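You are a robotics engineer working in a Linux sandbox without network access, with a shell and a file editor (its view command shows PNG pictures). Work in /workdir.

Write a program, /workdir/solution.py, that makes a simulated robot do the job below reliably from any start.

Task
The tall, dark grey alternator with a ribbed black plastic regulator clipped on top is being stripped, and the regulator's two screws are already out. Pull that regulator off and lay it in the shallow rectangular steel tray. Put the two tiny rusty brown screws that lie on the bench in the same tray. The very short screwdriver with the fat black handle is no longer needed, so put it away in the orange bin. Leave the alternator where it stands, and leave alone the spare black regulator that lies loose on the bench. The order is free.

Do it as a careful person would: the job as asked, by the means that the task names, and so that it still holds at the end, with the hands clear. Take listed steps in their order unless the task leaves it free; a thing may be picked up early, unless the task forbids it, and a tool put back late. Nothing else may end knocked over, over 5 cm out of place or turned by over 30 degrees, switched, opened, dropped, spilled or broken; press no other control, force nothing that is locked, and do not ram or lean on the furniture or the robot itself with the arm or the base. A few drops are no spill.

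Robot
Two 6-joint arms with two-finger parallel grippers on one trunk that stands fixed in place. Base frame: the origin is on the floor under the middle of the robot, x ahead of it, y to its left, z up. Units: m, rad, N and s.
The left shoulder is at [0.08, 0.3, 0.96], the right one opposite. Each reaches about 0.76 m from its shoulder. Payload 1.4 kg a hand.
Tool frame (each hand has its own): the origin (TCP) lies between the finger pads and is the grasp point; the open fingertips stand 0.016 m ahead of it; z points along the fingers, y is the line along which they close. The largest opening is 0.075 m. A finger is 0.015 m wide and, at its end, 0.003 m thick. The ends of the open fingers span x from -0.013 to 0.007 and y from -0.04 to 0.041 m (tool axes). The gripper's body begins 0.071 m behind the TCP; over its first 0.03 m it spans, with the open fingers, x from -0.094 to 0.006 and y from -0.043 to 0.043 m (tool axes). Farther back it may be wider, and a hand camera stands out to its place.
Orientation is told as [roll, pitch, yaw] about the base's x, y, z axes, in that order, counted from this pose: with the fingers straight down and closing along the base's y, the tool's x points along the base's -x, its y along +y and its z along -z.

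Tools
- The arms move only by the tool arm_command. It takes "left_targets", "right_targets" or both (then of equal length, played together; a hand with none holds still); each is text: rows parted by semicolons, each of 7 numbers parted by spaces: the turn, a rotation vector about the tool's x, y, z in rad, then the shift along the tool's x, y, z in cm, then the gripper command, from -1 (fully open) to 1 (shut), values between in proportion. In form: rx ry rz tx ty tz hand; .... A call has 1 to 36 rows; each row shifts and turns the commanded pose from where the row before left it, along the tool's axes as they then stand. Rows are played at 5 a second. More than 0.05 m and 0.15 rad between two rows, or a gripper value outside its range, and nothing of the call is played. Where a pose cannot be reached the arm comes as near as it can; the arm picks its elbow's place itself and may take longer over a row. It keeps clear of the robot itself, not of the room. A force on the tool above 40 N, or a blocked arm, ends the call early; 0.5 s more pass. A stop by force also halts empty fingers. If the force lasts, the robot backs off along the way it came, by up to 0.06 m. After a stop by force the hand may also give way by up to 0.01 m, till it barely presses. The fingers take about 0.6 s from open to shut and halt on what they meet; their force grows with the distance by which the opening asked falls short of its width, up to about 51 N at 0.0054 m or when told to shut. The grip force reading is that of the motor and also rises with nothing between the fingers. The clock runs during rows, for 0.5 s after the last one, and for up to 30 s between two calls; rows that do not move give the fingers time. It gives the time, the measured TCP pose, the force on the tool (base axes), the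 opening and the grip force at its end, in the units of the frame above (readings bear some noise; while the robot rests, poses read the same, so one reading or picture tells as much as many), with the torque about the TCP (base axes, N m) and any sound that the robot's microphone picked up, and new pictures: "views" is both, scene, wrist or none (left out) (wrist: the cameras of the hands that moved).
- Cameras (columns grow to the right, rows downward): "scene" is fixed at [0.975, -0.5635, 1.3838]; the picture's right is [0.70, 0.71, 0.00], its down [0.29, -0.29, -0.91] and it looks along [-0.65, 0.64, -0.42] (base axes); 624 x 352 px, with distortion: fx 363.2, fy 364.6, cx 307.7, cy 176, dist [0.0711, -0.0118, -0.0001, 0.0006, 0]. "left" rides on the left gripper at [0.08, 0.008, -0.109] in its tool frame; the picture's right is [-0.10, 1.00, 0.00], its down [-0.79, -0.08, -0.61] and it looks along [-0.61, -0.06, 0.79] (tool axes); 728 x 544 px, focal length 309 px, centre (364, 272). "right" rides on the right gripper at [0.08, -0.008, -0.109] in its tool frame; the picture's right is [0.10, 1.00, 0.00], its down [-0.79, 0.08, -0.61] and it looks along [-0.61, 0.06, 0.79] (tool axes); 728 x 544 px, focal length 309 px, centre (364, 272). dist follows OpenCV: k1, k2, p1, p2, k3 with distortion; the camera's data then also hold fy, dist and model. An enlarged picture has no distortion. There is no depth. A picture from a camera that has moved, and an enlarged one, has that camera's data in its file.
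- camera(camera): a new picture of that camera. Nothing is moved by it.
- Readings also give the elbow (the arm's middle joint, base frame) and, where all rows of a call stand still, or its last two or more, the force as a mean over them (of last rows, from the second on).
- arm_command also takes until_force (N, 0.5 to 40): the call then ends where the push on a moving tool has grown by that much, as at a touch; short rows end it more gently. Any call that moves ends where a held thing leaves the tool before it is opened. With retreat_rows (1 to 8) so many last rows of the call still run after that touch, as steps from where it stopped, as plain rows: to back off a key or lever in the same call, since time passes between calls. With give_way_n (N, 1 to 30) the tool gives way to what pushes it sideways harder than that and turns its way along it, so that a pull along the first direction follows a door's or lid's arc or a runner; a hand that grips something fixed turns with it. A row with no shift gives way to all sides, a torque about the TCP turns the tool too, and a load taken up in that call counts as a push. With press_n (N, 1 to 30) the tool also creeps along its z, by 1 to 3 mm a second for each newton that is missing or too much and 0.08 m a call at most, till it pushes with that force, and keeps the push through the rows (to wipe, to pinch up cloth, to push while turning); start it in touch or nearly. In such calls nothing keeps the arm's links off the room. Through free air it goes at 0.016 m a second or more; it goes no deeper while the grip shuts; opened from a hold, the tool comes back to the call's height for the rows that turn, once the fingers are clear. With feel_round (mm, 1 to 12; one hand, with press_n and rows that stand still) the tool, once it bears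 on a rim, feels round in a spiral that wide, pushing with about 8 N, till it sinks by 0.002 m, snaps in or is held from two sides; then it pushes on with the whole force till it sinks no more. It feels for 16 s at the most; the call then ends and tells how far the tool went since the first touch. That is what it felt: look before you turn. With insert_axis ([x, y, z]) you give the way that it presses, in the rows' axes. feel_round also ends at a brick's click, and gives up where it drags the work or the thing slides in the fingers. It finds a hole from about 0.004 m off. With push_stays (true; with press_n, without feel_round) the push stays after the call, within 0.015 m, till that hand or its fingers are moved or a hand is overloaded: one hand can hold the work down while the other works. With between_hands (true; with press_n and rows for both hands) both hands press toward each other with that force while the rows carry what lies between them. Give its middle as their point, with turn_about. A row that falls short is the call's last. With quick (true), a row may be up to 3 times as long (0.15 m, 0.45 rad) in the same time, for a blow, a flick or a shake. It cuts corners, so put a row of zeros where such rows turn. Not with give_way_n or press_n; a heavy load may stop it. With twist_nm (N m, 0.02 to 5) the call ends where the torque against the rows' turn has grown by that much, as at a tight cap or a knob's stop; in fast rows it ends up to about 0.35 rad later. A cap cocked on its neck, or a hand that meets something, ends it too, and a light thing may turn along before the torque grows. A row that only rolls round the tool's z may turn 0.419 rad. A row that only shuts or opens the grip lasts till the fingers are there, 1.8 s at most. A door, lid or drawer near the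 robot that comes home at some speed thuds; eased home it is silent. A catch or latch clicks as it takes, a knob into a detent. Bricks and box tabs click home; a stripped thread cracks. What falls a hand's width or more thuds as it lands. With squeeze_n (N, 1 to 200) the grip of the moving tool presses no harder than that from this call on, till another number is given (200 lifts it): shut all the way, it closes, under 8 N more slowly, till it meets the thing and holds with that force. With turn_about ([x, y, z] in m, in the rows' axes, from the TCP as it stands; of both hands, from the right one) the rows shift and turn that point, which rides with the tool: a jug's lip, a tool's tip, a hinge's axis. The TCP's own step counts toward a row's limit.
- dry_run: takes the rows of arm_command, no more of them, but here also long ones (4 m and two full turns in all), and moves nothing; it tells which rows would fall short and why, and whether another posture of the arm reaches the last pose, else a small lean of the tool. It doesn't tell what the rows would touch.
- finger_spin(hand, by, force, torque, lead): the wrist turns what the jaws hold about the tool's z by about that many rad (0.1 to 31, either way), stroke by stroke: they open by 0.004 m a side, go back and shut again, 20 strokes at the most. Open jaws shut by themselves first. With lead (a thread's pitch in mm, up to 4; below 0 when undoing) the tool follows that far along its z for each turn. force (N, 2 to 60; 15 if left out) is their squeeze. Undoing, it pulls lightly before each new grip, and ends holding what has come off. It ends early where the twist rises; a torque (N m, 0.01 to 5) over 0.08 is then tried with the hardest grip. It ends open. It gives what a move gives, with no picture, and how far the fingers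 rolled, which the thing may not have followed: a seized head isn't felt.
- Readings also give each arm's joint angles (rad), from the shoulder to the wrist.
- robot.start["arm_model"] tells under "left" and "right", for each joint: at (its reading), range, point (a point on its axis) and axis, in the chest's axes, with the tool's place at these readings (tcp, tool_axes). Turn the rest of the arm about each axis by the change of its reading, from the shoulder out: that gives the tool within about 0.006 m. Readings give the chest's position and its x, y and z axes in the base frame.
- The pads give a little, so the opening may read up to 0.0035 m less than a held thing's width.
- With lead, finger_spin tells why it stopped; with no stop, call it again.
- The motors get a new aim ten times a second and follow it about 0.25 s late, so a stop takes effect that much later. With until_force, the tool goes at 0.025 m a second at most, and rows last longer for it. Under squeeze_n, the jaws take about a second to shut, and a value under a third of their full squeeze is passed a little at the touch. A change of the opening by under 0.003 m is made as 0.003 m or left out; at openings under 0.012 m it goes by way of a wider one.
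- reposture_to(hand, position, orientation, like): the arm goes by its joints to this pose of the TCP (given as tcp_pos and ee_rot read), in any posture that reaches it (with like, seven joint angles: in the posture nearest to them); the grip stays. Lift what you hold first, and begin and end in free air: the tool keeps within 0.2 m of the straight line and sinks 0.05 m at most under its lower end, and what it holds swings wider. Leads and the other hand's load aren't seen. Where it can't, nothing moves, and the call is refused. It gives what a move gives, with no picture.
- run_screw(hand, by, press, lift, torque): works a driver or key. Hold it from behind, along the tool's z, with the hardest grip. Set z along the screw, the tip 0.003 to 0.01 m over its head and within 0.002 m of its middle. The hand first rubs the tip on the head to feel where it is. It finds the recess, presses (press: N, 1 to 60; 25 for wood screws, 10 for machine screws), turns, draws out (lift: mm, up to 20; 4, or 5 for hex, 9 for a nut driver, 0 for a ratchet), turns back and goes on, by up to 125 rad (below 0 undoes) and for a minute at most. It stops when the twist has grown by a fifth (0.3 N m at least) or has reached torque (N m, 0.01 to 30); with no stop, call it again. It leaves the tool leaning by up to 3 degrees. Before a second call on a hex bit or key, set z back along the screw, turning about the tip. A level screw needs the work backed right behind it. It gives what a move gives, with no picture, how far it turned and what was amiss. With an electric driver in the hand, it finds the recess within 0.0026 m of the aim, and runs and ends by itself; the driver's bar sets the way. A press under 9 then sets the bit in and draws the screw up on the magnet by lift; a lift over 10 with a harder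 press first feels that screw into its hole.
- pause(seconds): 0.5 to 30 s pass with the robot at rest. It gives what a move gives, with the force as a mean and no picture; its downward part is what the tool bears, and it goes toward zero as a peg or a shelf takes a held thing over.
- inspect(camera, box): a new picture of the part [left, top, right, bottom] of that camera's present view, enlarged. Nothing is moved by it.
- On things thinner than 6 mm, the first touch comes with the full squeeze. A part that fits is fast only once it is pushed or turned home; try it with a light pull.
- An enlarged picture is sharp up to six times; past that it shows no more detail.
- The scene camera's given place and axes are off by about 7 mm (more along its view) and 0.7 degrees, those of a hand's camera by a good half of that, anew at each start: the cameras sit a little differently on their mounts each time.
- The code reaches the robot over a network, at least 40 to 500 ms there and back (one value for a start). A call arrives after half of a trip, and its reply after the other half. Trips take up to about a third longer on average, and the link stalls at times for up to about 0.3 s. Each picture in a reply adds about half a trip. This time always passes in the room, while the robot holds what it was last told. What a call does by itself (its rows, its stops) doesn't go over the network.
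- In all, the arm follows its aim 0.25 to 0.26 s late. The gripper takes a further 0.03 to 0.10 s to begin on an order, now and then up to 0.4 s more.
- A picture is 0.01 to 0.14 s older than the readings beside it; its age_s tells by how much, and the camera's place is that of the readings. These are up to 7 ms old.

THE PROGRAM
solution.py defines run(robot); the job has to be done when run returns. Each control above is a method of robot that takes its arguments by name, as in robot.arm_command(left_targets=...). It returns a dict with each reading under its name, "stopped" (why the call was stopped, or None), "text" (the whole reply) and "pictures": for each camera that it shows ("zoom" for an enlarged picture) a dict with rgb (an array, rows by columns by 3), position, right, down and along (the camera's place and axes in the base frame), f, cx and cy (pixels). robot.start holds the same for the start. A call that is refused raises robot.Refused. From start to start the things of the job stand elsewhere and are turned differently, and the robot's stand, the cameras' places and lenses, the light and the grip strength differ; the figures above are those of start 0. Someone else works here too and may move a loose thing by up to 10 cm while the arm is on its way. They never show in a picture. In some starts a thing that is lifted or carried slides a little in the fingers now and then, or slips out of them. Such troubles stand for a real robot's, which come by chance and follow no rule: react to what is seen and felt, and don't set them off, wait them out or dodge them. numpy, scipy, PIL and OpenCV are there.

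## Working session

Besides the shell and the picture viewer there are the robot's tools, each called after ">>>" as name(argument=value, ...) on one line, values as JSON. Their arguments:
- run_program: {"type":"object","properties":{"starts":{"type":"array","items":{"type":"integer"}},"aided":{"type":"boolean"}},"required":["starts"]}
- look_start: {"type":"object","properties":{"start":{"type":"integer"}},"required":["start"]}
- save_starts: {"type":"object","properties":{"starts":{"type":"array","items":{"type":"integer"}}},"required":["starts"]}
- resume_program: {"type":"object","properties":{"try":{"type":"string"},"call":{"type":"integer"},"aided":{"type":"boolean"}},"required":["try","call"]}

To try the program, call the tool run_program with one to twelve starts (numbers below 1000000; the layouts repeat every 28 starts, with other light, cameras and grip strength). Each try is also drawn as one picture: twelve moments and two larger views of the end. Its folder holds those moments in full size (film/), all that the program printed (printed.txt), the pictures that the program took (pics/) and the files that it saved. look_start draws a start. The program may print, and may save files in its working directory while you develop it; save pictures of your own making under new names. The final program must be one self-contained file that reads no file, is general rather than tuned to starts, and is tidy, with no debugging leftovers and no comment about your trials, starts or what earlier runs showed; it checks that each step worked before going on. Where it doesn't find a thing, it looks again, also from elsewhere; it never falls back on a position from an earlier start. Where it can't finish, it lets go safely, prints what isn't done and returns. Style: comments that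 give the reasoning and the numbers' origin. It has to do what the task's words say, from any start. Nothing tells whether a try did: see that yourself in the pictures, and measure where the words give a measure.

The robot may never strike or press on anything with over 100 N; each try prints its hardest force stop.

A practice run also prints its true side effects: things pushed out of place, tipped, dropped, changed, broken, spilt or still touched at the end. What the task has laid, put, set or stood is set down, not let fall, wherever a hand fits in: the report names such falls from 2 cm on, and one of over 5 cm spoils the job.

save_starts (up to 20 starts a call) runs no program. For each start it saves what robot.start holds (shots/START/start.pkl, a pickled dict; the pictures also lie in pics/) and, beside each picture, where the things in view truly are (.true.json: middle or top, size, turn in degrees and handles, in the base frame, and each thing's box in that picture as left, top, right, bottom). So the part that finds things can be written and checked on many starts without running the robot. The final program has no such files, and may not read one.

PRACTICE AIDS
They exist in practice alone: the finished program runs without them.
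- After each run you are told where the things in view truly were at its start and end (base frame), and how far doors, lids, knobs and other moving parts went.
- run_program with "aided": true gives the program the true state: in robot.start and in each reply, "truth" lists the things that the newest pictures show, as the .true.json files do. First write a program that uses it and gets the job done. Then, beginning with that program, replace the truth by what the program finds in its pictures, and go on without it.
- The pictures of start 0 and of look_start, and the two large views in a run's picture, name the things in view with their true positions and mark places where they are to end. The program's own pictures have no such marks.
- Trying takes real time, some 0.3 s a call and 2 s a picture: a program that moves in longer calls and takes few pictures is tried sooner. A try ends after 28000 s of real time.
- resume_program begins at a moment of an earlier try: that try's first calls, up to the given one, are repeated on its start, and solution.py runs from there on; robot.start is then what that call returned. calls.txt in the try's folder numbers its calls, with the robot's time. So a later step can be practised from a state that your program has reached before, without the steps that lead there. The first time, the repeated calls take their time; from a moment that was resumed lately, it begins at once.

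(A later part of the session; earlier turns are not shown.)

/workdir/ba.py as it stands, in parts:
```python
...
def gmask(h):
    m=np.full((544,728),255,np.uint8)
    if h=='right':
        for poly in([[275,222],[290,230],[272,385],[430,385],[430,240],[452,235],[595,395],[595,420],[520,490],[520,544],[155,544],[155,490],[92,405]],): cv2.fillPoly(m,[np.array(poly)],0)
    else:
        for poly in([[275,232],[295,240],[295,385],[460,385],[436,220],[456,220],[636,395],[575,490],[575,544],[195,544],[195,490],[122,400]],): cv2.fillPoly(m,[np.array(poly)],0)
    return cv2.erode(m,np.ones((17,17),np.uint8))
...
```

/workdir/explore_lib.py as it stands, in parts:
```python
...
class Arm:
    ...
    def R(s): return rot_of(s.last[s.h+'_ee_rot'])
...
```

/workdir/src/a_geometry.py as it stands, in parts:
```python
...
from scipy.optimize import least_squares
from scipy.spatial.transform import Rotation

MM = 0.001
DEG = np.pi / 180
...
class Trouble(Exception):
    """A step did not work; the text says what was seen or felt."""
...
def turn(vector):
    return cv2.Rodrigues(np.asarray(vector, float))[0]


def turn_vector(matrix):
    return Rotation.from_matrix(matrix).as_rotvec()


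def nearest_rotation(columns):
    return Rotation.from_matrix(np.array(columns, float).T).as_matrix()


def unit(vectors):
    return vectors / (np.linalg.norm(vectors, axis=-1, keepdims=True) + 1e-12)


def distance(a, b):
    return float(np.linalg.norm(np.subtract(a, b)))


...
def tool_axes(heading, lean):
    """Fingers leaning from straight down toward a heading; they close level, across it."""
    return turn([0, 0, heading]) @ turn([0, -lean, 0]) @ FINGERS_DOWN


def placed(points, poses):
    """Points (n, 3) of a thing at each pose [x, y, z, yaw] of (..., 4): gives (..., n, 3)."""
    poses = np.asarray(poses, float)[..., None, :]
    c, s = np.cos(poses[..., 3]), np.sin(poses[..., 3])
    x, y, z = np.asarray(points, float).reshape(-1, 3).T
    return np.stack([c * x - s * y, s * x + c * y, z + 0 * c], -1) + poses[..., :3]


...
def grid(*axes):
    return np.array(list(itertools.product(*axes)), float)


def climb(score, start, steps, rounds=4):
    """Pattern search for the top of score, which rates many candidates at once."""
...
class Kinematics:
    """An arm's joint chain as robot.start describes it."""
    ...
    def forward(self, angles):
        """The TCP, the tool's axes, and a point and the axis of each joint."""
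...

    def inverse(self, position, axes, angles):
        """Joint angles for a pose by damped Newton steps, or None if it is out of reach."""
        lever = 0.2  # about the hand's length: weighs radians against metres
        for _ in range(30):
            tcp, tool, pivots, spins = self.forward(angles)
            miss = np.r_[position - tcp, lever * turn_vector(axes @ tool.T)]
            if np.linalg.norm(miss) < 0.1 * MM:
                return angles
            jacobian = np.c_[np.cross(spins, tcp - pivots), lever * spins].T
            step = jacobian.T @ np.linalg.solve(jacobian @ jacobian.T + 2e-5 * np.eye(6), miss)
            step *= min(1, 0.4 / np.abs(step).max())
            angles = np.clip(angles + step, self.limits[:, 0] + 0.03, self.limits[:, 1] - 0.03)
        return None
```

```bash
cd /workdir; cat > src/b_views.py <<'E'

# ---------------------------------------------------------------- pictures

def edge_field(grey, blur):
    """Edge direction as a doubled-angle vector of length 0..1, so light-to-dark and dark-to-light
    count alike and clutter averages to zero. On the logarithm, black parts show their edges too."""
    smooth = cv2.GaussianBlur(np.log(grey + 25), (0, 0), blur)
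    gx, gy = (cv2.Sobel(smooth, cv2.CV_32F, *d) * blur / 8 for d in ((1, 0), (0, 1)))
    size = np.hypot(gx, gy) + 1e-6
    weight = 1 / (size * (size + 0.06))  # half weight at a step of about 15 %
    return np.dstack([(gx * gx - gy * gy) * weight, 2 * gx * gy * weight])


def sample(image, pixels):
    flat = pixels.reshape(-1, 1, 2).astype(np.float32)
    parts = [cv2.remap(image, flat[i:i + 30000], None, cv2.INTER_LINEAR)  # remap's size limit
             for i in range(0, len(flat), 30000)]
    return np.concatenate(parts).reshape(pixels.shape[:-1] + image.shape[2:])


def box_corners(xs, ys, zs):
    return grid(xs, ys, zs)


def gripper_blocks(opening):
    """Convex blocks in tool axes: two wedge fingers and the body behind them."""
    half = opening / 2
    finger = np.r_[box_corners((-0.003, 0.007), (half - MM, half + 0.003), (0.016,)),
                   box_corners((-0.06, 0.007), (half - MM, half + 0.032), (-0.056,))]
    body = box_corners((-0.094, 0.007), (-half - 0.032, half + 0.032), (-0.1, -0.054))
    case = box_corners((-0.08, 0.007), (-0.045, 0.045), (-0.1, -0.06))
    return [finger, finger * [1, -1, 1], np.r_[body, case]]


class View:
    """A hand camera's picture and where it was taken from."""

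    def __init__(self, picture, axes, place):
        self.rgb = np.ascontiguousarray(picture["rgb"][..., :3])
        self.grey = self.rgb.mean(2, dtype=np.float32)
        self.axes, self.place, self.focal = axes, place, picture["f"]
        self.centre = np.array([picture["cx"], picture["cy"]]) - 0.5  # pixel i spans i..i+1
        self.clear = np.ones(self.grey.shape, np.float32)
        self.fields = {}

    def hide(self, points):
        """Leave out what a convex block in front of the camera covers."""
        outline = cv2.convexHull(np.clip(self.pixels(points), -9999, 9999).astype(np.int32))
        cv2.fillConvexPoly(self.clear, outline, 0)
        cv2.polylines(self.clear, [outline], True, 0, 9)
        self.fields.clear()

    def pixels(self, points):
        local = (points - self.place) @ self.axes
        return local[..., :2] / np.maximum(local[..., 2:], 0.01) * self.focal + self.centre

    def rays(self, pixels):
        flat = (np.asarray(pixels, float) - self.centre) / self.focal
        return unit(np.concatenate([flat, np.ones_like(flat[..., :1])], -1) @ self.axes.T)

    def sees(self, points):
        return sample(self.clear, self.pixels(points))

    def field(self, blur):
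        if blur not in self.fields:
            self.fields[blur] = edge_field(self.grey, blur) * self.clear[..., None]
        return self.fields[blur]

    def edge_match(self, points, tangents, blur):
        """For each model point: 1 on a strong edge that runs its way, -1 on one across it."""
        pixels = self.pixels(points)
        du, dv = np.moveaxis(unit(self.pixels(points + 0.1 * MM * tangents) - pixels), -1, 0)
        field = sample(self.field(blur), pixels)
        return field[..., 0] * (dv * dv - du * du) - field[..., 1] * 2 * du * dv


class Outline:
    """Edges of a model as evenly spaced points with their directions."""

    def __init__(self, lines, spacing):
        points, tangents = [], []
        for line in map(np.array, lines):
            for a, b in zip(line[:-1], line[1:]):
                count = max(1, round(distance(a, b) / spacing))
                points += [a + (b - a) * (i + 0.5) / count for i in range(count)]
                tangents += [unit(b - a)] * count
        self.points, self.tangents = np.array(points), np.array(tangents)

    def match(self, views, poses, blur):
        """Mean edge match of the model at each pose, over the points that the views see."""
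        points = placed(self.points, poses)
        tangents = placed(self.tangents, np.asarray(poses) * [0, 0, 0, 1])
        total = sum(v.edge_match(points, tangents, blur).sum(-1) for v in views)
        seen = sum(v.sees(points).sum(-1) for v in views)
        return total / np.maximum(seen, 0.7 * len(self.points))

E
cat > src/c_hand.py <<'E'

# ---------------------------------------------------------------- hands

# What the motors cannot read, as hand pictures showed it: the links sag by so many rad per metre
# of the hand's lever, and trail the motors by a little play.
SAG = np.array([0, 0.029, 0.004, 0.047, 0.013, 0.021])
PLAY = np.array([0.14, 0.04, 0.02, 0, 0.09, 0.04]) * DEG
WIDEST = 0.075
# The fingertips' middle, and the edges of an open finger that its camera sees (tool axes).
TIP = np.array([0.002, 0, 0.016])
FINGER_EDGES = [
    [(7, 38.2, 14.7), (7, 39.3, 14.7), (7, 41.4, 5), (7, 43.4, -8), (7, 47.5, -20),
     (7, 54.1, -35), (7, 60.2, -50)],
    [(-3, 37.5, 16), (-8, 36.9, 8), (-12.9, 36.5, 0), (-20.4, 36.3, -12), (-28.4, 36.4, -25)]]


class Reading:
    """One arm's readings at one moment."""

    def __init__(self, reply, side, chain, before=None):
        self.position = np.array(reply[side + "_tcp_pos"], float)
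        self.axes = Rotation.from_euler("xyz", reply[side + "_ee_rot"]).as_matrix() @ FINGERS_DOWN
        self.opening = reply[side + "_opening"]
        self.force = np.array(reply[side + "_ft_force"], float)
        # The pose reads steadier than the joints do, so the angles are refined from it.
        told = np.array(reply[side + "_joint angles"], float)[chain.joints]
        refined = chain.inverse(self.position, self.axes, told)
        self.angles = told if refined is None else refined
        self.slack = np.zeros(6) if before is None else np.clip(
            before.slack - (self.angles - before.angles), -PLAY, PLAY)


class Hand:
    """An arm with its gripper and camera. Poses are true ones, as far as it is calibrated."""

    def __init__(self, robot, side):
        self.robot, self.side = robot, side
        self.chain = Kinematics(robot.start["arm_model"][side], robot.start["chest position"])
        self.errors = np.zeros(12)  # joint zeros, the arm's foot, the camera's turn on its mount
        self.mount_shift = np.zeros(3)
        self.reading = Reading(robot.start, side, self.chain)
        self.aim = self.reading.position, self.reading.axes
        self.grip = 1 - 2 * min(self.reading.opening / WIDEST, 1)

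    def bend(self, angles):
        tcp, _, pivots, spins = self.chain.forward(angles)
        weight_at = (tcp + 2 * pivots[4]) / 3
        return self.errors[:6] + SAG * (np.cross(weight_at - pivots, -UP) * spins).sum(1)

    def true_pose(self, reading):
        read = self.chain.forward(reading.angles)
        true = self.chain.forward(reading.angles + self.bend(reading.angles) + reading.slack)
        return (reading.position + true[0] - read[0] + self.errors[6:9],
                true[1] @ read[1].T @ reading.axes)

    @property
    def pose(self):
        return self.true_pose(self.reading)

    @property
    def tip(self):
        position, axes = self.pose
        return position + axes @ TIP

    def camera_pose(self, picture, reading):
        """The mount's turn is taken about the fingertips, since the camera sees where they are."""
        position, axes = self.true_pose(reading)
        given_axes, given_place = self.given_mount(picture, reading)
        twist = turn(self.errors[9:])
        place = TIP + twist @ (given_place + self.mount_shift - TIP)
        return axes @ twist @ given_axes, position + axes @ place

    @staticmethod
    def given_mount(picture, reading):
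        axes = nearest_rotation([picture["right"], picture["down"], picture["along"]])
        return reading.axes.T @ axes, reading.axes.T @ (picture["position"] - reading.position)

    def view(self, picture, reading):
        view = View(picture, *self.camera_pose(picture, reading))
        position, axes = self.true_pose(reading)
        for block in gripper_blocks(reading.opening):
            view.hide(position + block @ axes.T)
        return view

    def find_fingers(self, shots):
        """Shift the camera on its mount till the open fingers' model lies on their edges, which
        are the only ones to stay put from picture to picture."""
        lines = [np.array(line) * MM * [1, side, 1] for line in FINGER_EDGES for side in (1, -1)]
        fingers = Outline(lines, 1.5 * MM)
        views = [View(picture, *self.given_mount(picture, reading)) for picture, reading in shots]
        span = np.arange(-12, 12.1, 1.5) * MM  # three times the stated error of the mount
        trials = grid(span, span, span, [0])
        best = trials[fingers.match(views[:3], trials, 2).argmax()]
        best, rating = climb(lambda p: fingers.match(views, p, 1), best, [0.8 * MM] * 3 + [0])
        self.mount_shift = -best[:3]
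        return rating

E
cat > src/d_calibration.py <<'E'

# ---------------------------------------------------------------- calibration

def features(view):
    grey = view.grey.astype(np.uint8)
    mask = cv2.erode(view.clear.astype(np.uint8), np.ones((15, 15), np.uint8))
    keys, looks = cv2.SIFT_create(2000, contrastThreshold=0.02).detectAndCompute(grey, mask)
    pixels = np.array([key.pt for key in keys]) - 0.25  # SIFT's doubled picture shifts them
    return (pixels - view.centre) / view.focal, np.sqrt(looks / looks.sum(1, keepdims=True))


def common_rays(first, second, focal):
    """Camera rays of the spots that two pictures share and that fit one camera motion."""
    likeness = first[1] @ second[1].T
    rows = np.arange(len(likeness))
    two = np.argpartition(-likeness, 1, axis=1)[:, :2]
    gaps = np.sqrt(np.maximum(2 - 2 * likeness[rows[:, None], two], 0))
    sure = (gaps[:, 0] < 0.75 * gaps[:, 1]) & (likeness.argmax(0)[two[:, 0]] == rows)
    a, b = first[0][sure], second[0][two[sure, 0]]
    if len(a) < 20:
        return None
    _, fits = cv2.findEssentialMat(a, b, np.eye(3), cv2.RANSAC, 0.999, 1 / focal)
    if fits is None or fits.sum() < 16:
        return None
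    return [unit(np.c_[spots, np.ones(len(spots))])[fits.ravel() > 0] for spots in (a, b)]


def calibrate(hands, shots):
    """Find both arms' errors from pictures of the bench, and return the bench's height.

    The readings are degrees off, but in a way that a few constants explain. They are chosen so
    that the two rays to each spot seen from two poses meet. shots: (hand, picture, reading)."""
    views = [hand.view(picture, reading) for hand, picture, reading in shots]
    spots, focal = [features(view) for view in views], views[0].focal
    pairs = [(i, j, common_rays(spots[i], spots[j], focal))
             for i, j in itertools.combinations(range(len(views)), 2)
             if 0.02 < distance(views[i].place, views[j].place) < 0.35]
    pairs = [(i, j, *rays) for i, j, rays in pairs if rays]
    if len(pairs) < len(views):
        raise Trouble("the hand cameras' pictures have too little in common to calibrate on")
    usual = np.tile(np.r_[np.array([1, 1, 1, 4, 1, 1]) * DEG, [0.015] * 3, [0.3 * DEG] * 3], 2)

    def geometry(errors):
        for hand, part in zip(hands, np.split(errors * usual, 2)):
            hand.errors = part
        cameras = [hand.camera_pose(picture, reading) for hand, picture, reading in shots]
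        parts = [(np.tile(cameras[i][1], (len(a), 1)), a @ cameras[i][0].T,
                  np.tile(cameras[j][1], (len(b), 1)), b @ cameras[j][0].T) for i, j, a, b in pairs]
        return [np.concatenate(column) for column in zip(*parts)]

    def misses(place_a, ray_a, place_b, ray_b):
        """By how many pixels each two rays miss each other."""
        base = place_b - place_a
        across_a, across_b = np.cross(base, ray_a), np.cross(base, ray_b)
        return focal * (across_a * ray_b).sum(1) / np.sqrt((across_a ** 2 + across_b ** 2).sum(1))

    def residuals(errors, tolerance):
        miss = misses(*geometry(errors)) / tolerance
        # Pictures cannot tell where both arms stand as a whole; on the whole the TCPs read true.
        drift = np.mean([hand.true_pose(r)[0] - r.position for hand, _, r in shots], 0)
        return np.r_[np.sign(miss) * np.sqrt(np.log1p(miss ** 2)), 4 * errors, drift / MM]

    errors = np.zeros(24)
    for tolerance in (8, 2, 0.7):  # pixels; wrong matches count ever less
        errors = least_squares(residuals, errors, args=(tolerance,), max_nfev=12, ftol=1e-4).x
    place_a, ray_a, place_b, ray_b = rays = geometry(errors)
    miss = np.abs(misses(*rays))
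    if np.median(miss) > 1:
        raise Trouble(f"the calibration leaves {np.median(miss):.1f} pixels unexplained")

    # The bench is the height at which most of the stains and other spots in reach lie.
    normal = np.cross(ray_a, ray_b)
    parallax = np.linalg.norm(normal, axis=1)
    depth = (np.cross(place_b - place_a, ray_b) * normal).sum(1) / (parallax ** 2 + 1e-12)
    points = (place_a + depth[:, None] * ray_a)[(miss < 1) & (parallax > 0.1) & (depth < 0.55)]
    heights = points[(points[:, 2] > 0.5) & (points[:, 2] < 1.05), 2]
    crowd = (np.abs(heights[:, None] - heights) < 1.5 * MM).sum(1)
    bench = np.median(heights[np.abs(heights - heights[crowd.argmax()]) < 3 * MM])
    calibrate.debug = points, miss, pairs
    return float(bench)

E
cat > tcal.py <<'E'
import glob,pickle,time,sys
for f in sorted(glob.glob('src/[a-d]_*.py')): exec(open(f).read())
np.set_printoptions(linewidth=170,suppress=True,precision=2)
Rs,Cs=pickle.load(open('ba1.pkl','rb'))[:2]
class Fake: pass
for n,s in enumerate((28,56,0,5)):
    st,log=pickle.load(open(f'runs/005_start{s}/log.pkl','rb'));rb=Fake();rb.start=st
    H={h:Hand(rb,h) for h in('left','right')};S=[]
    for h,r in log:
        H[h].reading=Reading(r,h,H[h].chain,H[h].reading);S.append((H[h],r['pictures'][h],H[h].reading))
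    for sub in([0,2,3,5,7,12,15, 17,19,21,22,24,27,28],[0,3,7,12,15,17,19,23,27,28]):
        t=time.time();sh=[S[i] for i in sub]
        for h in H.values(): h.errors=np.zeros(12);r=h.find_fingers([(p,r) for hh,p,r in sh if hh is h])
        t1=time.time();b=calibrate(list(H.values()),sh);P,miss,pairs=calibrate.debug
        m=(abs(P[:,2]-b)<.004);pl=least_squares(lambda c:(P[m,2]-c[0]-c[1]*(P[m,0]-.5)-c[2]*P[m,1])/.0007,[b,0,0],loss='cauchy').x
        print(s,'t %.1f %.1f'%(t1-t,time.time()-t1),'bench %.4f'%b,m.sum(),len(P),'tilt',np.degrees(pl[1:]),'miss %.2f'%np.median(miss),len(miss),len(pairs),'fing %.2f'%r,H['left'].mount_shift*1e3,H['right'].mount_shift*1e3)
        if n<2:
            c=[h.camera_pose(p,r) for h,p,r in S];R=np.array([a for a,_ in c]);C=np.array([a for _,a in c]);R1=Rs[n*29:n*29+29];C1=Cs[n*29:n*29+29]
            w=Rotation.from_matrix(R@R1.transpose(0,2,1)).as_rotvec();wm=w.mean(0);d=C@turn(wm)-C1
            print('   gauge rot',np.degrees(wm),'rms',np.degrees(w.std(0)),'pos rms',d.std(0)*1e3,'max',abs(d-d.mean(0)).max(0)*1e3,'bench err mm %.1f'%((b-(C-C1).mean(0)[2]-.88)*1e3))
E
python3 tcal.py
```

```text
28 t 1.2 5.7 bench 0.8748 377 1287 tilt [-0.21 -0.34] miss 0.21 3257 39 fing 0.42 [-0.2 -1.2 -0.8] [-1.5 -0.3  2.8]
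   gauge rot [-0.12  0.35 -0.4 ] rms [0.06 0.07 0.08] pos rms [0.73 1.28 0.72] max [1.74 2.49 1.46] bench err mm -3.2
28 t 1.1 3.8 bench 0.8760 130 468 tilt [-0.06 -0.43] miss 0.25 1070 19 fing 0.44 [-0.2 -1.2 -0.9] [-1.3 -0.3  2.4]
   gauge rot [-0.15  0.53 -0.45] rms [0.1  0.06 0.1 ] pos rms [0.74 0.99 0.53] max [1.7  2.12 1.33] bench err mm -2.4
56 t 1.1 5.9 bench 0.8769 392 1209 tilt [-0.67  0.04] miss 0.19 3274 39 fing 0.42 [-0.  -5.6  1.5] [ 7.7 -3.2 -2.8]
   gauge rot [ 0.03  0.28 -0.28] rms [0.05 0.18 0.11] pos rms [0.53 1.05 0.8 ] max [1.06 2.4  1.52] bench err mm -0.6
56 t 1.0 4.0 bench 0.8790 119 436 tilt [0.96 0.41] miss 0.20 1068 19 fing 0.43 [ 0.1 -5.6  1.2] [ 7.7 -3.3 -2.7]
   gauge rot [ 0.01  0.19 -0.18] rms [0.06 0.12 0.11] pos rms [0.62 0.67 0.67] max [1.08 1.44 1.33] bench err mm 1.5
0 t 1.1 5.7 bench 0.8780 392 1474 tilt [-0.25  0.11] miss 0.22 3299 42 fing 0.45 [-1.8 -1.1  3.2] [1.  1.8 3.2]
0 t 1.1 4.0 bench 0.8749 205 546 tilt [-0.59  0.47] miss 0.20 1113 22 fing 0.47 [-1.8 -1.1  3.2] [1.  1.8 3.1]
5 t 1.2 6.1 bench 0.8771 286 1077 tilt [0.13 0.02] miss 0.24 2908 37 fing 0.44 [-1.1  1.4  4.5] [-3.3 -3.9  1.3]
5 t 1.1 4.3 bench 0.8755 89 370 tilt [ 0.74 -0.07] miss 0.20 952 17 fing 0.45 [-1.1  1.3  4.2] [-3.2 -3.9  1.2]
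```

```bash
cd /workdir; sed -i 's/^from scipy.spatial.transform import Rotation/from scipy.sparse import coo_matrix\nfrom scipy.sparse.csgraph import connected_components\nfrom scipy.spatial.transform import Rotation/' src/a_geometry.py
cat > src/d_calibration.py <<'E'

# ---------------------------------------------------------------- calibration

def features(view):
    """Camera rays to a picture's distinctive spots, and how each spot looks."""
    mask = cv2.erode(view.clear.astype(np.uint8), np.ones((15, 15), np.uint8))
    sift = cv2.SIFT_create(2500, contrastThreshold=0.02)
    keys, looks = sift.detectAndCompute(view.grey.astype(np.uint8), mask)
    pixels = np.array([key.pt for key in keys]) - 0.25  # SIFT's doubled picture shifts them
    return view.rays(pixels) @ view.axes, np.sqrt(looks / looks.sum(1, keepdims=True))


def shared_spots(first, second, focal):
    """Index pairs of the spots that look alike in two pictures and fit one camera motion."""
    likeness = first[1] @ second[1].T
    rows = np.arange(len(likeness))
    two = np.argpartition(-likeness, 1, axis=1)[:, :2]
    gaps = np.sqrt(np.maximum(2 - 2 * likeness[rows[:, None], two], 0))
    sure = (gaps[:, 0] < 0.75 * gaps[:, 1]) & (likeness.argmax(0)[two[:, 0]] == rows)
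    pairs = np.c_[rows, two[:, 0]][sure]
    if len(pairs) >= 20:
        a, b = first[0][pairs[:, 0]], second[0][pairs[:, 1]]
        _, fits = cv2.findEssentialMat(a[:, :2] / a[:, 2:], b[:, :2] / b[:, 2:], np.eye(3),
                                       cv2.RANSAC, 0.999, 1 / focal)
        if fits is not None and fits.sum() >= 16:
            return pairs[fits.ravel() > 0]
    return pairs[:0]


def sightings(views):
    """Every sighting of a spot that several pictures show: picture, camera ray, spot's number."""
    spots = [features(view) for view in views]
    counts = [len(rays) for rays, _ in spots]
    first = np.r_[0, np.cumsum(counts)]
    links = np.concatenate([shared_spots(spots[i], spots[j], views[i].focal) + first[[i, j]]
                            for i, j in itertools.combinations(range(len(views)), 2)
                            if distance(views[i].place, views[j].place) < 0.35])
    graph = coo_matrix((np.ones(len(links)), links.T), shape=(first[-1],) * 2)
    spot = connected_components(graph, directed=False)[1]
    return np.repeat(np.arange(len(views)), counts), np.concatenate([s[0] for s in spots]), spot


def meeting_points(places, rays, spot):
    """For each spot, the point nearest to all its rays."""
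    across = np.eye(3) - rays[:, :, None] * rays[:, None, :]
    terms = np.concatenate([across, across @ places[:, :, None]], 2).reshape(-1, 12)
    sums = np.stack([np.bincount(spot, term) for term in terms.T], 1).reshape(-1, 3, 4)
    return np.linalg.solve(sums[..., :3] + 1e-9 * np.eye(3), sums[..., 3:])[..., 0]


def on_bench(points, band):
    """The bench is the height at which most stains and other spots within reach lie."""
    near = (np.linalg.norm(points[:, :2], axis=1) < 0.85) & (np.abs(points[:, 2] - 0.8) < 0.25)
    heights = points[near, 2]
    crowd = (np.abs(heights[:, None] - heights) < band).sum(1)
    return near & (np.abs(points[:, 2] - heights[crowd.argmax()]) < 1.5 * band)


def calibrate(hands, shots):
    """Find both arms' errors from pictures of the bench, and return the bench's height.

    The readings are degrees off, but in a way that a few constants explain. These are chosen so
    that all rays to a spot meet and the bench comes out level. shots: (hand, picture, reading)."""
    views = [hand.view(picture, reading) for hand, picture, reading in shots]
    all_shot, all_rays, all_spot = sightings(views)
    # The errors' usual sizes; the wrist's pitch carries most of the stated 2 to 6 degrees.
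    usual = np.tile(np.r_[np.array([1, 1, 1, 4, 1, 1]) * DEG, [0.015] * 3, [0.3 * DEG] * 3], 2)

    def reconstruct(errors, chosen):
        for hand, part in zip(hands, np.split(errors * usual, 2)):
            hand.errors = part
        axes, places = map(np.array, zip(*[h.camera_pose(p, r) for h, p, r in shots]))
        shot, spot = all_shot[chosen], np.unique(all_spot[chosen], return_inverse=True)[1]
        rays = (axes[shot] @ all_rays[chosen][:, :, None])[..., 0]
        points = meeting_points(places[shot], rays, spot)
        return points, (unit(points[spot] - places[shot]) - rays) * views[0].focal, rays, spot

    def residuals(errors, chosen, tolerance, level):
        points, misses, _, _ = reconstruct(errors, chosen)
        rises = (points[level, 2] - np.median(points[level, 2])) / MM if level.any() else []
        misfit = np.r_[misses.ravel() / tolerance, rises]
        # Pictures cannot tell where both arms stand as a whole; on the whole the TCPs read true.
        drift = np.mean([hand.true_pose(r)[0] - r.position for hand, _, r in shots], 0)
        return np.r_[np.sign(misfit) * np.sqrt(np.log1p(misfit ** 2)), 5 * errors, drift / MM]

    errors, several = np.zeros(24), np.flatnonzero(np.bincount(all_spot)[all_spot] > 1)
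    for tolerance in (8, 2, 0.7, 0.7):  # pixels; wrong matches count ever less
        points, misses, rays, spot = reconstruct(errors, several)
        mean_ray = np.stack([np.bincount(spot, r) / np.bincount(spot) for r in rays.T], 1)
        wide = np.linalg.norm(mean_ray, axis=1) < np.cos(3.5 * DEG)  # else its depth is vague
        wrong = np.bincount(spot, np.linalg.norm(misses, axis=1) > 4 * tolerance) > 0
        good = wide & ~wrong
        if good.sum() < 150:
            raise Trouble("the hand cameras' pictures have too little in common to calibrate on")
        chosen = several[good[spot]]
        level = on_bench(points[good], 2 * MM) & (tolerance < 1)
        errors = least_squares(residuals, errors, args=(chosen, tolerance, level),
                               max_nfev=6, ftol=1e-4).x
    points, misses, _, _ = reconstruct(errors, chosen)
    calibrate.debug = points, np.linalg.norm(misses, axis=1), []
    return float(np.median(points[on_bench(points, MM), 2]))

E
python3 tcal.py
```

```text
28 t 1.2 7.1 bench 0.8745 232 759 tilt [-0.23 -0.05] miss 0.31 2362 0 fing 0.42 [-0.2 -1.2 -0.8] [-1.5 -0.3  2.8]
   gauge rot [-0.15  0.27 -0.39] rms [0.05 0.06 0.09] pos rms [0.76 1.67 0.46] max [1.65 3.   0.94] bench err mm -3.3
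28 t 1.0 5.1 bench 0.8766 97 374 tilt [-0.11 -0.53] miss 0.28 976 0 fing 0.44 [-0.2 -1.2 -0.9] [-1.3 -0.3  2.4]
   gauge rot [-0.14  0.32 -0.5 ] rms [0.08 0.06 0.08] pos rms [0.75 1.52 0.48] max [1.55 2.92 1.03] bench err mm -1.5
56 t 0.9 6.3 bench 0.8758 250 800 tilt [-0.16 -0.09] miss 0.26 2431 0 fing 0.42 [-0.  -5.6  1.5] [ 7.7 -3.2 -2.8]
   gauge rot [ 0.04  0.3  -0.2 ] rms [0.05 0.11 0.07] pos rms [0.56 0.79 0.4 ] max [1.13 1.82 0.92] bench err mm -1.6
56 t 0.9 4.6 bench 0.8748 111 399 tilt [-0.14  0.11] miss 0.22 1003 0 fing 0.43 [ 0.1 -5.6  1.2] [ 7.7 -3.3 -2.7]
   gauge rot [-0.01  0.3  -0.15] rms [0.05 0.13 0.07] pos rms [0.73 1.   0.41] max [1.69 1.95 0.69] bench err mm -2.4
0 t 1.0 7.6 bench 0.8760 320 973 tilt [-0.47  0.11] miss 0.28 2977 0 fing 0.45 [-1.8 -1.1  3.2] [1.  1.8 3.2]
0 t 1.0 5.1 bench 0.8747 184 525 tilt [-0.49 -0.02] miss 0.22 1347 0 fing 0.47 [-1.8 -1.1  3.2] [1.  1.8 3.1]
5 t 1.0 7.4 bench 0.8741 224 780 tilt [-0.56 -0.02] miss 0.35 2347 0 fing 0.44 [-1.1  1.4  4.5] [-3.3 -3.9  1.3]
5 t 0.9 5.1 bench 0.8754 102 374 tilt [0.83 0.05] miss 0.24 941 0 fing 0.45 [-1.1  1.3  4.2] [-3.2 -3.9  1.2]
```

```bash
cd /workdir; python3 - <<'E'
import pickle,numpy as np,cv2
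Rs,Cs,X,e,ci,pi,uv,desc,R0,C0=pickle.load(open('ba1.pkl','rb'))
good=(np.bincount(pi,e)/np.bincount(pi)<0.6)&(np.bincount(pi)>=6)
b=good&(abs(X[:,2]-.882)<.01)&(X[:,0]>.40)&(X[:,0]<.9)&(abs(X[:,1])<.7)
for x0 in np.r_[np.arange(.42,.48,.005),np.arange(.48,.8,.04)]:
    m=b&(X[:,0]>=x0)&(X[:,0]<x0+(.005 if x0<.479 else .04))
    if m.sum():print('%.3f'%x0,m.sum(),(np.percentile(X[m,2],[25,50,75])*1e3-880).round(1),end=' | ')
print()
for y0 in np.arange(-.7,.6,.1):
    m=b&(X[:,1]>=y0)&(X[:,1]<y0+.1)&(X[:,0]>.46)
    if m.sum():print('%.1f'%y0,m.sum(),(np.percentile(X[m,2],[25,50,75])*1e3-880).round(1),end=' | ')
# ortho
V=[]
for s in(28,56):
    st,log=pickle.load(open(f'runs/005_start{s}/log.pkl','rb'));V+=[r['pictures'][h] for h,r in log]
xs=np.arange(.72,.40,-.0006);ys=np.arange(.40,-.36,-.0006)
out=[]
for z,I in((.88,(5,21,24,26,14,1)),):
  P=np.dstack([*np.meshgrid(xs,ys,indexing='ij'),np.full((len(xs),len(ys)),z)])
  acc=[]
  from ba import gmask
  for i in I:
    d=(P-Cs[i])@Rs[i];u=(d[...,:2]/np.maximum(d[...,2:],.01)*309.4+[363.5,271.5]).astype(np.float32)
    im=cv2.remap(V[i]['rgb'],u,None,1).astype(float);m=cv2.remap(gmask('right' if i<17 else 'left'),u,None,1)>250
    im[~m]=0;acc.append(im)
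  acc=np.array(acc);k=acc.sum(3).argmax(0);im=np.take_along_axis(acc,k[None,...,None],0)[0]
  im=np.ascontiguousarray(im[...,::-1]).astype(np.uint8)
  for x in np.arange(.45,.72,.05):cv2.putText(im,'-%.2f'%x,(0,int((.72-x)/.0006)+4),0,.4,(0,255,255))
  for y in np.arange(-.3,.4,.05):cv2.putText(im,'|%.2f'%y,(int((.4-y)/.0006)-2,525),0,.4,(0,255,255))
  cv2.imwrite('v/a.png',im)
E
```

```text
0.435 5 [-1.1 -0.8  0. ] | 0.440 31 [-2.5 -1.1 -0.5] | 0.445 41 [-0.1  0.3  0.9] | 0.450 38 [0.1 0.7 2.7] | 0.455 26 [0.3 0.5 3.3] | 0.460 42 [-0.   0.8  3. ] | 0.465 11 [-1.4 -0.   0.5] | 0.470 5 [-0.6  0.1  2. ] | 0.475 5 [-0. -0.  0.] | 0.480 93 [-0.3 -0.1  0.2] | 0.520 65 [-0.4 -0.2  0.5] | 0.560 6 [-1.2 -0.2  1.4] | 0.600 20 [-0.5  0.6  7.2] | 0.640 7 [ 4.9  6.9 10.8] | 0.680 9 [1.9 2.9 5.7] | 0.720 10 [-1.  -0.1  4.4] | 0.760 3 [0.1 0.7 0.8] | 
-0.7 4 [1.1 4.9 6.6] | -0.6 11 [-0.9 -0.3  0.9] | -0.5 6 [-1.   0.7  1.9] | -0.4 9 [0.2 3.4 7.9] | -0.3 4 [1.7 2.  4.5] | -0.2 40 [-0.5 -0.   0.5] | -0.1 137 [-0.3 -0.1  0.2] | -0.0 13 [1.  3.5 5.2] | 0.1 27 [-0.1  1.   5.7] | 0.2 17 [-0.5  0.1  1.7] | 0.3 2 [2.5 5.3 8.1] | 0.4 2 [3.3 3.5 3.7] | 0.5 2 [11.3 11.4 11.6] | 
```

View /workdir/v/a.png

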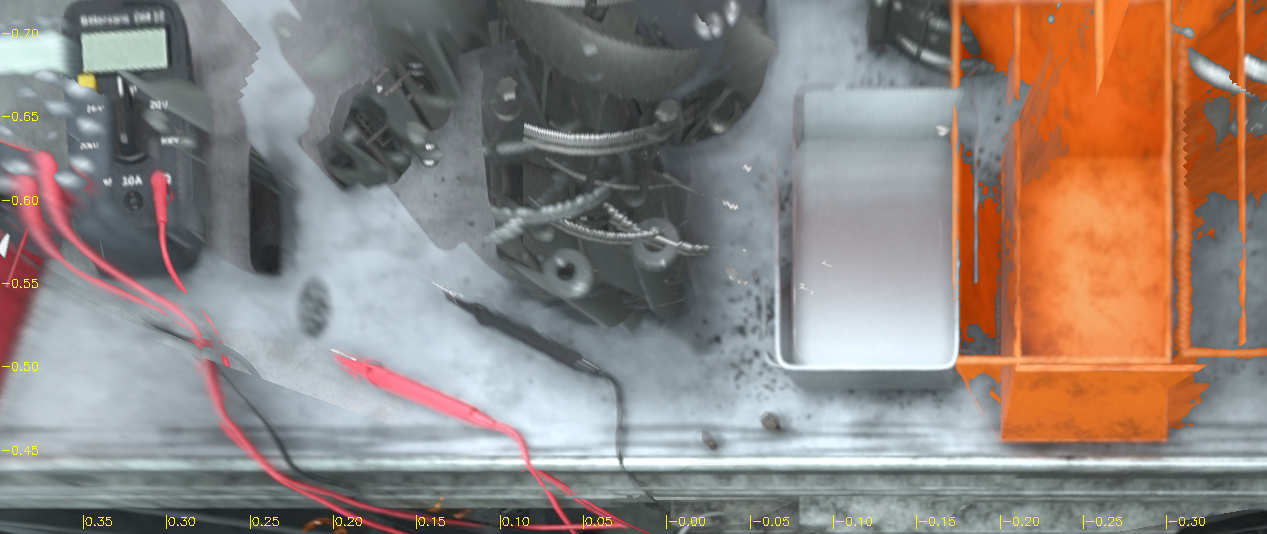

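```bash
cd /workdir
python3 - <<'E'
s=open('/workdir/src/d_calibration.py').read()
s=s.replace('''    def residuals(errors, chosen, tolerance, level):
        points, misses, _, _ = reconstruct(errors, chosen)
        rises = (points[level, 2] - np.median(points[level, 2])) / MM if level.any() else []
        misfit = np.r_[misses.ravel() / tolerance, rises]
''','''    def residuals(errors, chosen, tolerance):
        misfit = reconstruct(errors, chosen)[1].ravel() / tolerance
''').replace('''        level = on_bench(points[good], 2 * MM) & (tolerance < 1)
        errors = least_squares(residuals, errors, args=(chosen, tolerance, level),
                               max_nfev=6, ftol=1e-4).x''','''        errors = least_squares(residuals, errors, args=(chosen, tolerance), max_nfev=6).x''').replace("that all rays to a spot meet and the bench comes out level. shots","that all rays to a spot meet. shots")
open('/workdir/src/d_calibration.py','w').write(s)
E
cat >> src/c_hand.py <<'E'
    def motor_pose(self, tip, axes):
        """The pose as the motors would read it with the fingertips truly there, if in reach."""
        angles = self.chain.inverse(tip - axes @ TIP - self.errors[6:9], axes, self.reading.angles)
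        return None if angles is None else self.chain.forward(angles - self.bend(angles))[:2]

    def reaches(self, tip, axes, spare=0.012):
        """With room to spare, as the arm gives up a little before it is fully stretched."""
        outward = unit(tip - 0.2 * axes[:, 2] - self.chain.shoulder)
        return self.motor_pose(tip + spare * outward, axes) is not None

    def send(self, position, axes, speed, rest=0, **options):
        """Play straight rows from the commanded pose to this one; returns the reply."""
        (start, now), rows = self.aim, []
        spin = turn_vector(now.T @ axes)
        count = int(np.ceil(max(distance(position, start) / (0.2 * speed),
                                np.linalg.norm(spin) / 0.1, 1)))
        count = min(count, 36 - rest)
        for _ in range(count):
            rows.append([*spin / count, *100 * now.T @ (position - start) / count, self.grip])
            now = now @ turn(spin / count)
        rows += [[0] * 6 + [self.grip]] * rest
        text = "; ".join(" ".join(f"{value:.5f}" for value in row) for row in rows)
        reply = self.robot.arm_command(**{self.side + "_targets": text, "views": "none", **options})
        self.reading = Reading(reply, self.side, self.chain, self.reading)
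        self.aim = position, axes
        # A stop or a row out of reach leaves the command where the arm got to.
        if reply["stopped"] or distance(position, self.reading.position) > 0.02:
            self.aim = self.reading.position, self.reading.axes
        return reply

    def move(self, tip, axes, speed=0.12, **options):
        target = self.motor_pose(np.asarray(tip, float), axes)
        if target is None:
            raise Trouble(f"the {self.side} arm does not reach {np.round(tip, 3)}")
        return self.send(*target, speed, **options)

    def settle(self, tip, axes, tolerance=MM):
        """Friction leaves the arm some millimetres off: command it further by what is missing."""
        for _ in range(5):
            miss, twist = tip - self.tip, turn_vector(axes @ self.pose[1].T)
            log('   settle', miss * 1e3, twist / DEG, (self.aim[0] - self.reading.position) * 1e3, self.reading.force)
            if np.linalg.norm(miss) < tolerance:
                break
            self.send(self.aim[0] + 0.8 * miss, self.aim[1], 0.02, rest=1)

    def set_opening(self, opening, **options):
        self.grip = 1 - 2 * opening / WIDEST
        return self.send(*self.aim, 0.02, rest=2, **options)

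    def look(self):
        picture = self.robot.camera(camera=self.side)["pictures"][self.side]
        return self.view(picture, self.reading)

    def zoom(self, view, point, radius):
        """An enlarged picture of what lies round a point that the last view shows."""
        middle = view.pixels(np.asarray(point, float))
        size = np.array(view.grey.shape[::-1])
        half = np.clip(view.focal * radius / distance(point, view.place), 50, 250) * size / size[1]
        middle = np.clip(middle, half, size - half)
        box = [int(edge) for edge in np.r_[middle - half, middle + half]]
        picture = self.robot.inspect(camera=self.side, box=box)["pictures"]["zoom"]
        return self.view(picture, self.reading)

E
cat > src/e_survey.py <<'E'

# ---------------------------------------------------------------- survey

# Fingertip poses of the right hand (x, y, height over the shoulder, heading, lean) from which its
# camera covers the bench within reach; the left one's are mirrored. They differ in every joint,
# which the calibration needs, and stay above the alternator's top.
SURVEY = [(0.35, -0.30, 0.12, 0, 22), (0.44, -0.22, 0.12, -10, 32), (0.34, -0.17, 0.10, 15, 12),
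          (0.46, -0.10, 0.12, 20, 36), (0.35, -0.08, 0.10, 45, 17), (0.41, -0.02, 0.12, 20, 35),
          (0.30, 0.00, 0.10, 25, 20)]


def survey(hand):
    """Pictures from all survey poses; the hand ends where it began them."""
    mirror = 1 if hand.side == "right" else -1
    shots = []
    for x, y, rise, heading, lean in SURVEY + SURVEY[:1]:
        tip = [x, y * mirror, hand.chain.points[1, 2] + rise]
        last = len(shots) == len(SURVEY)
        reply = hand.move(tip, tool_axes(heading * mirror * DEG, lean * DEG), rest=1,
                          views="none" if last else "wrist")
        if not last:
            shots.append((reply["pictures"][hand.side], hand.reading))
    return shots

E
cat > dev.py <<'E'
import pickle
np.set_printoptions(linewidth=170,suppress=True,precision=1)
LOGF=[]
def log(*a):
    if not LOGF: LOGF.append(open('log.txt','w'))
    print(*a,file=LOGF[0],flush=True)
def pack(v): return dict(rgb=v.rgb,axes=v.axes,place=v.place,f=v.focal,cx=v.centre[0]+.5,cy=v.centre[1]+.5,clear=v.clear.astype(np.uint8))
def unpack(d):
    v=View(d,d['axes'],d['place']);v.clear=d['clear'].astype(np.float32);return v
E
cat > e1.py <<'E'
def run(robot):
    H=[Hand(robot,s) for s in('left','right')];L,R=H;shots=[]
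    for h in H:
        h.move([0.33,h.tip[1],0.98],tool_axes(0,10*DEG))
    for h in H:
        s=survey(h);log('fingers',h.find_fingers(s),h.mount_shift*1e3);shots+=[(h,*x) for x in s]
    bench=calibrate(H,shots);log('bench %.4f'%bench,len(calibrate.debug[0]),np.median(calibrate.debug[1]))
    for h in H: log(h.errors[:6]/DEG,h.errors[6:9]*1e3,h.errors[9:]/DEG)
    D={'bench':bench,'survey':[pack(h.view(p,r)) for h,p,r in shots],'truth':robot.start.get('truth'),'raw':[(h.side,p,vars(r)) for h,p,r in shots],'start':robot.start}
    T={t['name']:t for t in robot.start['truth'] if 'centre' in t}
    reg=np.array(T['worn regulator']['centre']);o=reg-[0.548,0.036,1.022]
    def shot(h,tip,head,lean,P,rad,key):
        while not h.reaches(tip,tool_axes(head*DEG,lean*DEG)): lean+=2
        h.move(tip,tool_axes(head*DEG,lean*DEG),rest=1);v=h.look();z=h.zoom(v,P,rad);D.setdefault(key,[]).append((pack(v),pack(z)));log(key,lean)
    shot(R,reg+[-.05,-.03,.055],20,35,reg,.05,'reg')
    shot(R,reg+[-.02,-.005,.04],12,40,reg,.05,'reg')
    shot(R,[.40,-.1,1.08],20,25,o+[.56,-.125,.89],.1,'tray')
    shot(R,o+[.52,-.125,.98],10,15,o+[.56,-.125,.89],.08,'tray')
    shot(R,o+[.48,-.07,.93],20,12,o+[.46,-.07,.89],.04,'screw')
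    R.move([.40,-.1,1.08],tool_axes(.3,.45));R.move([.35,-.3,1.08],tool_axes(0,.4))
    shot(L,reg+[0.0,.04,.055],-35,35,reg,.05,'reg')
    shot(L,o+[.52,.23,1.06],-10,30,o+[.6,.237,.896],.08,'driver')
    shot(L,o+[.585,.237,.96],0,20,o+[.6,.237,.896],.06,'driver')
    if robot.start['left_tcp_pos'][0]>0:
        lean=15
        tip=o+[.535,.235,0];tip[2]=bench+.04
        while not L.reaches(tip+[0,0,.02],tool_axes(0,lean*DEG)): lean+=2
        A=tool_axes(0,lean*DEG);L.move(tip,A);L.settle(tip,A)
        tip[2]=bench+.007;L.move(tip,A,0.04);L.settle(tip,A)
        for i in range(10):
            L.send(L.aim[0]-[0,0,.0015],L.aim[1],.02,rest=1);log('down',(L.tip-tip+[0,0,.007])*1e3,(L.aim[0]-L.reading.position)*1e3,L.reading.force)
        L.move(tip+[0,0,.03],A)
    pickle.dump(D,open('data.pkl','wb'))
E
cat > build.sh <<'E'
#!/bin/sh
# dev build: src + dev helpers + extra files
cat src/*.py dev.py "$@" > solution.py
E
chmod +x build.sh; ./build.sh e1.py
```

```text
(no output)
```

>>> run_program(starts=[28,3], aided=true)

```text
start 28: the program crashed; ended at 7 s after 4 calls; force stops 0; side effects: none; picture: runs/007_start28/film.png
truly, at the start (base frame, m): worn regulator middle [0.548, 0.036, 1.022], turned -78.0 degrees; regulator screw middle [0.463, -0.066, 0.886], turned -129.0 degrees; steel parts tray middle [0.56, -0.125, 0.891], turned 0.0 degrees; regulator screw middle [0.452, -0.028, 0.886], turned 103.0 degrees; stubby screwdriver middle [0.595, 0.237, 0.896], turned -90.0 degrees; orange parts bin middle [0.54, -0.25, 0.915], turned 0.0 degrees; red test lead middle [0.451, 0.185, 0.831]; red tool tin middle [0.521, 0.413, 0.892], turned -19.0 degrees; red test probe middle [0.484, 0.151, 0.885], turned -22.0 degrees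; black test lead middle [0.451, 0.154, 0.806]; multimeter dial middle [0.603, 0.312, 0.915], turned to 0.0 degrees (shut -100.0, open 100.0); digital multimeter middle [0.612, 0.313, 0.901], turned -86.0 degrees; red tin lid middle [0.541, 0.469, 0.892], turned to 180.0 degrees (shut 0.0, open 180.0); black test probe middle [0.519, 0.089, 0.885], turned -26.0 degrees; cross-peen hammer middle [0.51, -0.535, 0.894], turned -102.0 degrees; spare regulator middle [0.637, 0.166, 0.894], turned -138.0 degrees
truly, at the end (base frame, m): worn regulator middle [0.548, 0.036, 1.022], turned -78.0 degrees; regulator screw middle [0.463, -0.066, 0.886], turned -129.0 degrees; steel parts tray middle [0.56, -0.125, 0.891], turned 0.0 degrees; regulator screw middle [0.452, -0.028, 0.886], turned 103.0 degrees; stubby screwdriver middle [0.595, 0.237, 0.896], turned -90.0 degrees; orange parts bin middle [0.54, -0.25, 0.915], turned 0.0 degrees; red test probe middle [0.484, 0.151, 0.885], turned -22.0 degrees; cross-peen hammer middle [0.51, -0.535, 0.894], turned -102.0 degrees; wrench socket middle [0.687, 0.263, 1.07], turned to 0.0 degrees (shut 0.0, open 360.0); black test probe middle [0.519, 0.089, 0.885], turned -26.0 degrees; multimeter dial middle [0.603, 0.312, 0.915], turned to 0.0 degrees (shut -100.0, open 100.0); red test lead middle [0.451, 0.185, 0.831]; dirty alternator middle [0.575, 0.042, 0.956], turned -78.0 degrees; digital multimeter middle [0.612, 0.313, 0.901], turned -86.0 degrees; cross bit middle [0.513, 0.41, 0.89], turned -103.0 degrees; yellow hold button middle [0.628, 0.334, 0.912], slid to -0.0 (shut 0.0, open 0.002)
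truly, parts that move: multimeter dial turns from -100 (shut) to 100 (open) degrees: 0 at the start, 0 to 0 on the way, 0 at the end; red tin lid turns from 0 (shut) to 180 (open) degrees: 180 at the start, 180 to 180 on the way, 180 at the end; small bench drawer slides from 0 (shut) to 320 (open) mm: 0 at the start, 0 to 0 on the way, 0 at the end; wrench socket turns from 0 (shut) to 360 (open) degrees: 0 at the start, 0 to 0 on the way, 0 at the end; yellow hold button slides from 0 (shut) to 2 (open) mm: -0 at the start, -0 to -0 on the way, -0 at the end
Traceback (most recent call last):
  File "solution.py", line 512, in run
    s=survey(h);log('fingers',h.find_fingers(s),h.mount_shift*1e3);shots+=[(h,*x) for x in s]
  File "solution.py", line 492, in survey
    reply = hand.move(tip, tool_axes(heading * mirror * DEG, lean * DEG), rest=1,
  File "solution.py", line 346, in move
    raise Trouble(f"the {self.side} arm does not reach {np.round(tip, 3)}")
<run_path>.Trouble: the left arm does not reach [0.3 0.2 1.1]

start 3: the program crashed; ended at 7 s after 4 calls; force stops 0; side effects: none; picture: runs/007_start3/film.png
truly, at the start (base frame, m): worn regulator middle [0.598, 0.086, 1.022], turned -78.0 degrees; steel parts tray top [0.61, -0.075, 0.883], turned 0.0 degrees; steel parts tray middle [0.61, -0.075, 0.891], turned 0.0 degrees; stubby screwdriver middle [0.645, 0.287, 0.896], turned -90.0 degrees; orange parts bin middle [0.59, -0.2, 0.915], turned 0.0 degrees; red test lead middle [0.501, 0.235, 0.831]; black test lead middle [0.501, 0.204, 0.806]; red test probe middle [0.534, 0.201, 0.885], turned -22.0 degrees; cross-peen hammer middle [0.56, -0.485, 0.894], turned -102.0 degrees; red tool tin middle [0.571, 0.463, 0.892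], turned -19.0 degrees; black test probe middle [0.569, 0.139, 0.885], turned -26.0 degrees; cross bit middle [0.563, 0.474, 0.89], turned -105.0 degrees; multimeter dial middle [0.653, 0.362, 0.915], turned to 0.0 degrees (shut -100.0, open 100.0); digital multimeter middle [0.662, 0.363, 0.901], turned -86.0 degrees; red tin lid middle [0.591, 0.519, 0.892], turned to 180.0 degrees (shut 0.0, open 180.0); spare regulator middle [0.687, 0.216, 0.894], turned -138.0 degrees
truly, at the end (base frame, m): worn regulator middle [0.598, 0.086, 1.022], turned -78.0 degrees; steel parts tray top [0.61, -0.075, 0.883], turned 0.0 degrees; regulator screw middle [0.505, -0.032, 0.886], turned -19.0 degrees; steel parts tray middle [0.61, -0.075, 0.891], turned 0.0 degrees; regulator screw middle [0.52, 0.0, 0.886], turned -90.0 degrees; stubby screwdriver middle [0.645, 0.287, 0.896], turned -90.0 degrees; orange parts bin middle [0.59, -0.2, 0.915], turned 0.0 degrees; red test probe middle [0.534, 0.201, 0.885], turned -22.0 degrees; black test probe middle [0.569, 0.139, 0.885], turned -26.0 degrees; cross-peen hammer middle [0.56, -0.485, 0.894], turned -102.0 degrees; red test lead middle [0.501, 0.235, 0.831]; dirty alternator middle [0.625, 0.092, 0.956], turned -78.0 degrees; black test lead middle [0.501, 0.204, 0.806]; multimeter dial middle [0.653, 0.362, 0.915], turned to 0.0 degrees (shut -100.0, open 100.0); wrench socket middle [0.737, 0.313, 1.07], turned to 0.0 degrees (shut 0.0, open 360.0); spare regulator middle [0.687, 0.216, 0.894], turned -138.0 degrees
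truly, parts that move: multimeter dial turns from -100 (shut) to 100 (open) degrees: 0 at the start, 0 to 0 on the way, 0 at the end; red tin lid turns from 0 (shut) to 180 (open) degrees: 180 at the start, 180 to 180 on the way, 180 at the end; small bench drawer slides from 0 (shut) to 320 (open) mm: 0 at the start, 0 to 0 on the way, 0 at the end; wrench socket turns from 0 (shut) to 360 (open) degrees: 0 at the start, 0 to 0 on the way, 0 at the end
Traceback (most recent call last):
  File "solution.py", line 512, in run
    s=survey(h);log('fingers',h.find_fingers(s),h.mount_shift*1e3);shots+=[(h,*x) for x in s]
  File "solution.py", line 492, in survey
    reply = hand.move(tip, tool_axes(heading * mirror * DEG, lean * DEG), rest=1,
  File "solution.py", line 346, in move
    raise Trouble(f"the {self.side} arm does not reach {np.round(tip, 3)}")
<run_path>.Trouble: the left arm does not reach [0.3 0.2 1.1]
```

```bash
cd /workdir; cat runs/007_start*/log.txt
```

```text
cat: 'runs/007_start*/log.txt': No such file or directory
```

```bash
cd /workdir; python3 - <<'E'
s=open('src/a_geometry.py').read()
s=s.replace("def inverse(self, position, axes, angles):","def inverse(self, position, axes, angles, zeros=0):").replace("""            angles = np.clip(angles + step, self.limits[:, 0] + 0.03, self.limits[:, 1] - 0.03)
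""","""            angles = np.clip(angles + step - zeros, *(self.limits + [0.03, -0.03]).T) + zeros
""")
open('src/a_geometry.py','w').write(s)
s=open('src/c_hand.py').read()
s=s.replace("""        angles = self.chain.inverse(tip - axes @ TIP - self.errors[6:9], axes, self.reading.angles)
""","""        angles = self.chain.inverse(tip - axes @ TIP - self.errors[6:9], axes,
                                    self.reading.angles, self.errors[:6])
""")
open('src/c_hand.py','w').write(s)
s=open('src/e_survey.py').read()
i=s.index('SURVEY = ');j=s.index('def survey')
s=s[:i]+'''SURVEY = [(0.35, -0.30, 0.11, 0, 22), (0.44, -0.22, 0.11, -10, 32), (0.35, -0.17, 0.10, 15, 18),
          (0.46, -0.10, 0.11, 20, 36), (0.35, -0.08, 0.10, 50, 22), (0.41, -0.02, 0.11, 20, 36),
          (0.30, 0.00, 0.10, 30, 24)]


'''+s[j:]
open('src/e_survey.py','w').write(s)
E
cat > load.py <<'E'
import glob,pickle,time,sys,json
for f in sorted(glob.glob('/workdir/src/*.py'))+['/workdir/dev.py']: exec(compile(open(f).read(),f,'exec'))
log=print
class Fake: pass
def fake(s=0):
    rb=Fake();rb.start=pickle.load(open(f'/workdir/shots/{s}/start.pkl','rb'));return rb
E
python3 - <<'E'
exec(open('load.py').read())
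rb=fake()
for side,m in(('right',1),('left',-1)):
    h=Hand(rb,side)
    for x,y,r,hd,ln in SURVEY:
        print(side,[h.reaches(np.array([x,y*m,.96+r]),tool_axes(hd*m*DEG,(ln+d)*DEG),sp) for d in(0,-3) for sp in(0,.012)])
    print(h.reaches(np.array([.33,-.3*m,.98]),tool_axes(0,10*DEG)),h.reaches(np.array([.40,-.1*m,1.08]),tool_axes(.3*m,.45)),h.reaches(np.array([.35,-.3*m,1.08]),tool_axes(0,.4)))
E
./build.sh e1.py
```

```text
right [True, True, True, True]
right [True, True, True, True]
right [True, True, True, False]
right [True, True, True, True]
right [True, True, True, True]
right [True, True, True, True]
right [True, True, True, True]
True True True
left [True, True, True, True]
left [True, True, True, True]
left [True, True, True, False]
left [True, True, True, True]
left [True, True, True, True]
left [True, True, True, True]
left [True, True, True, True]
True True True
```

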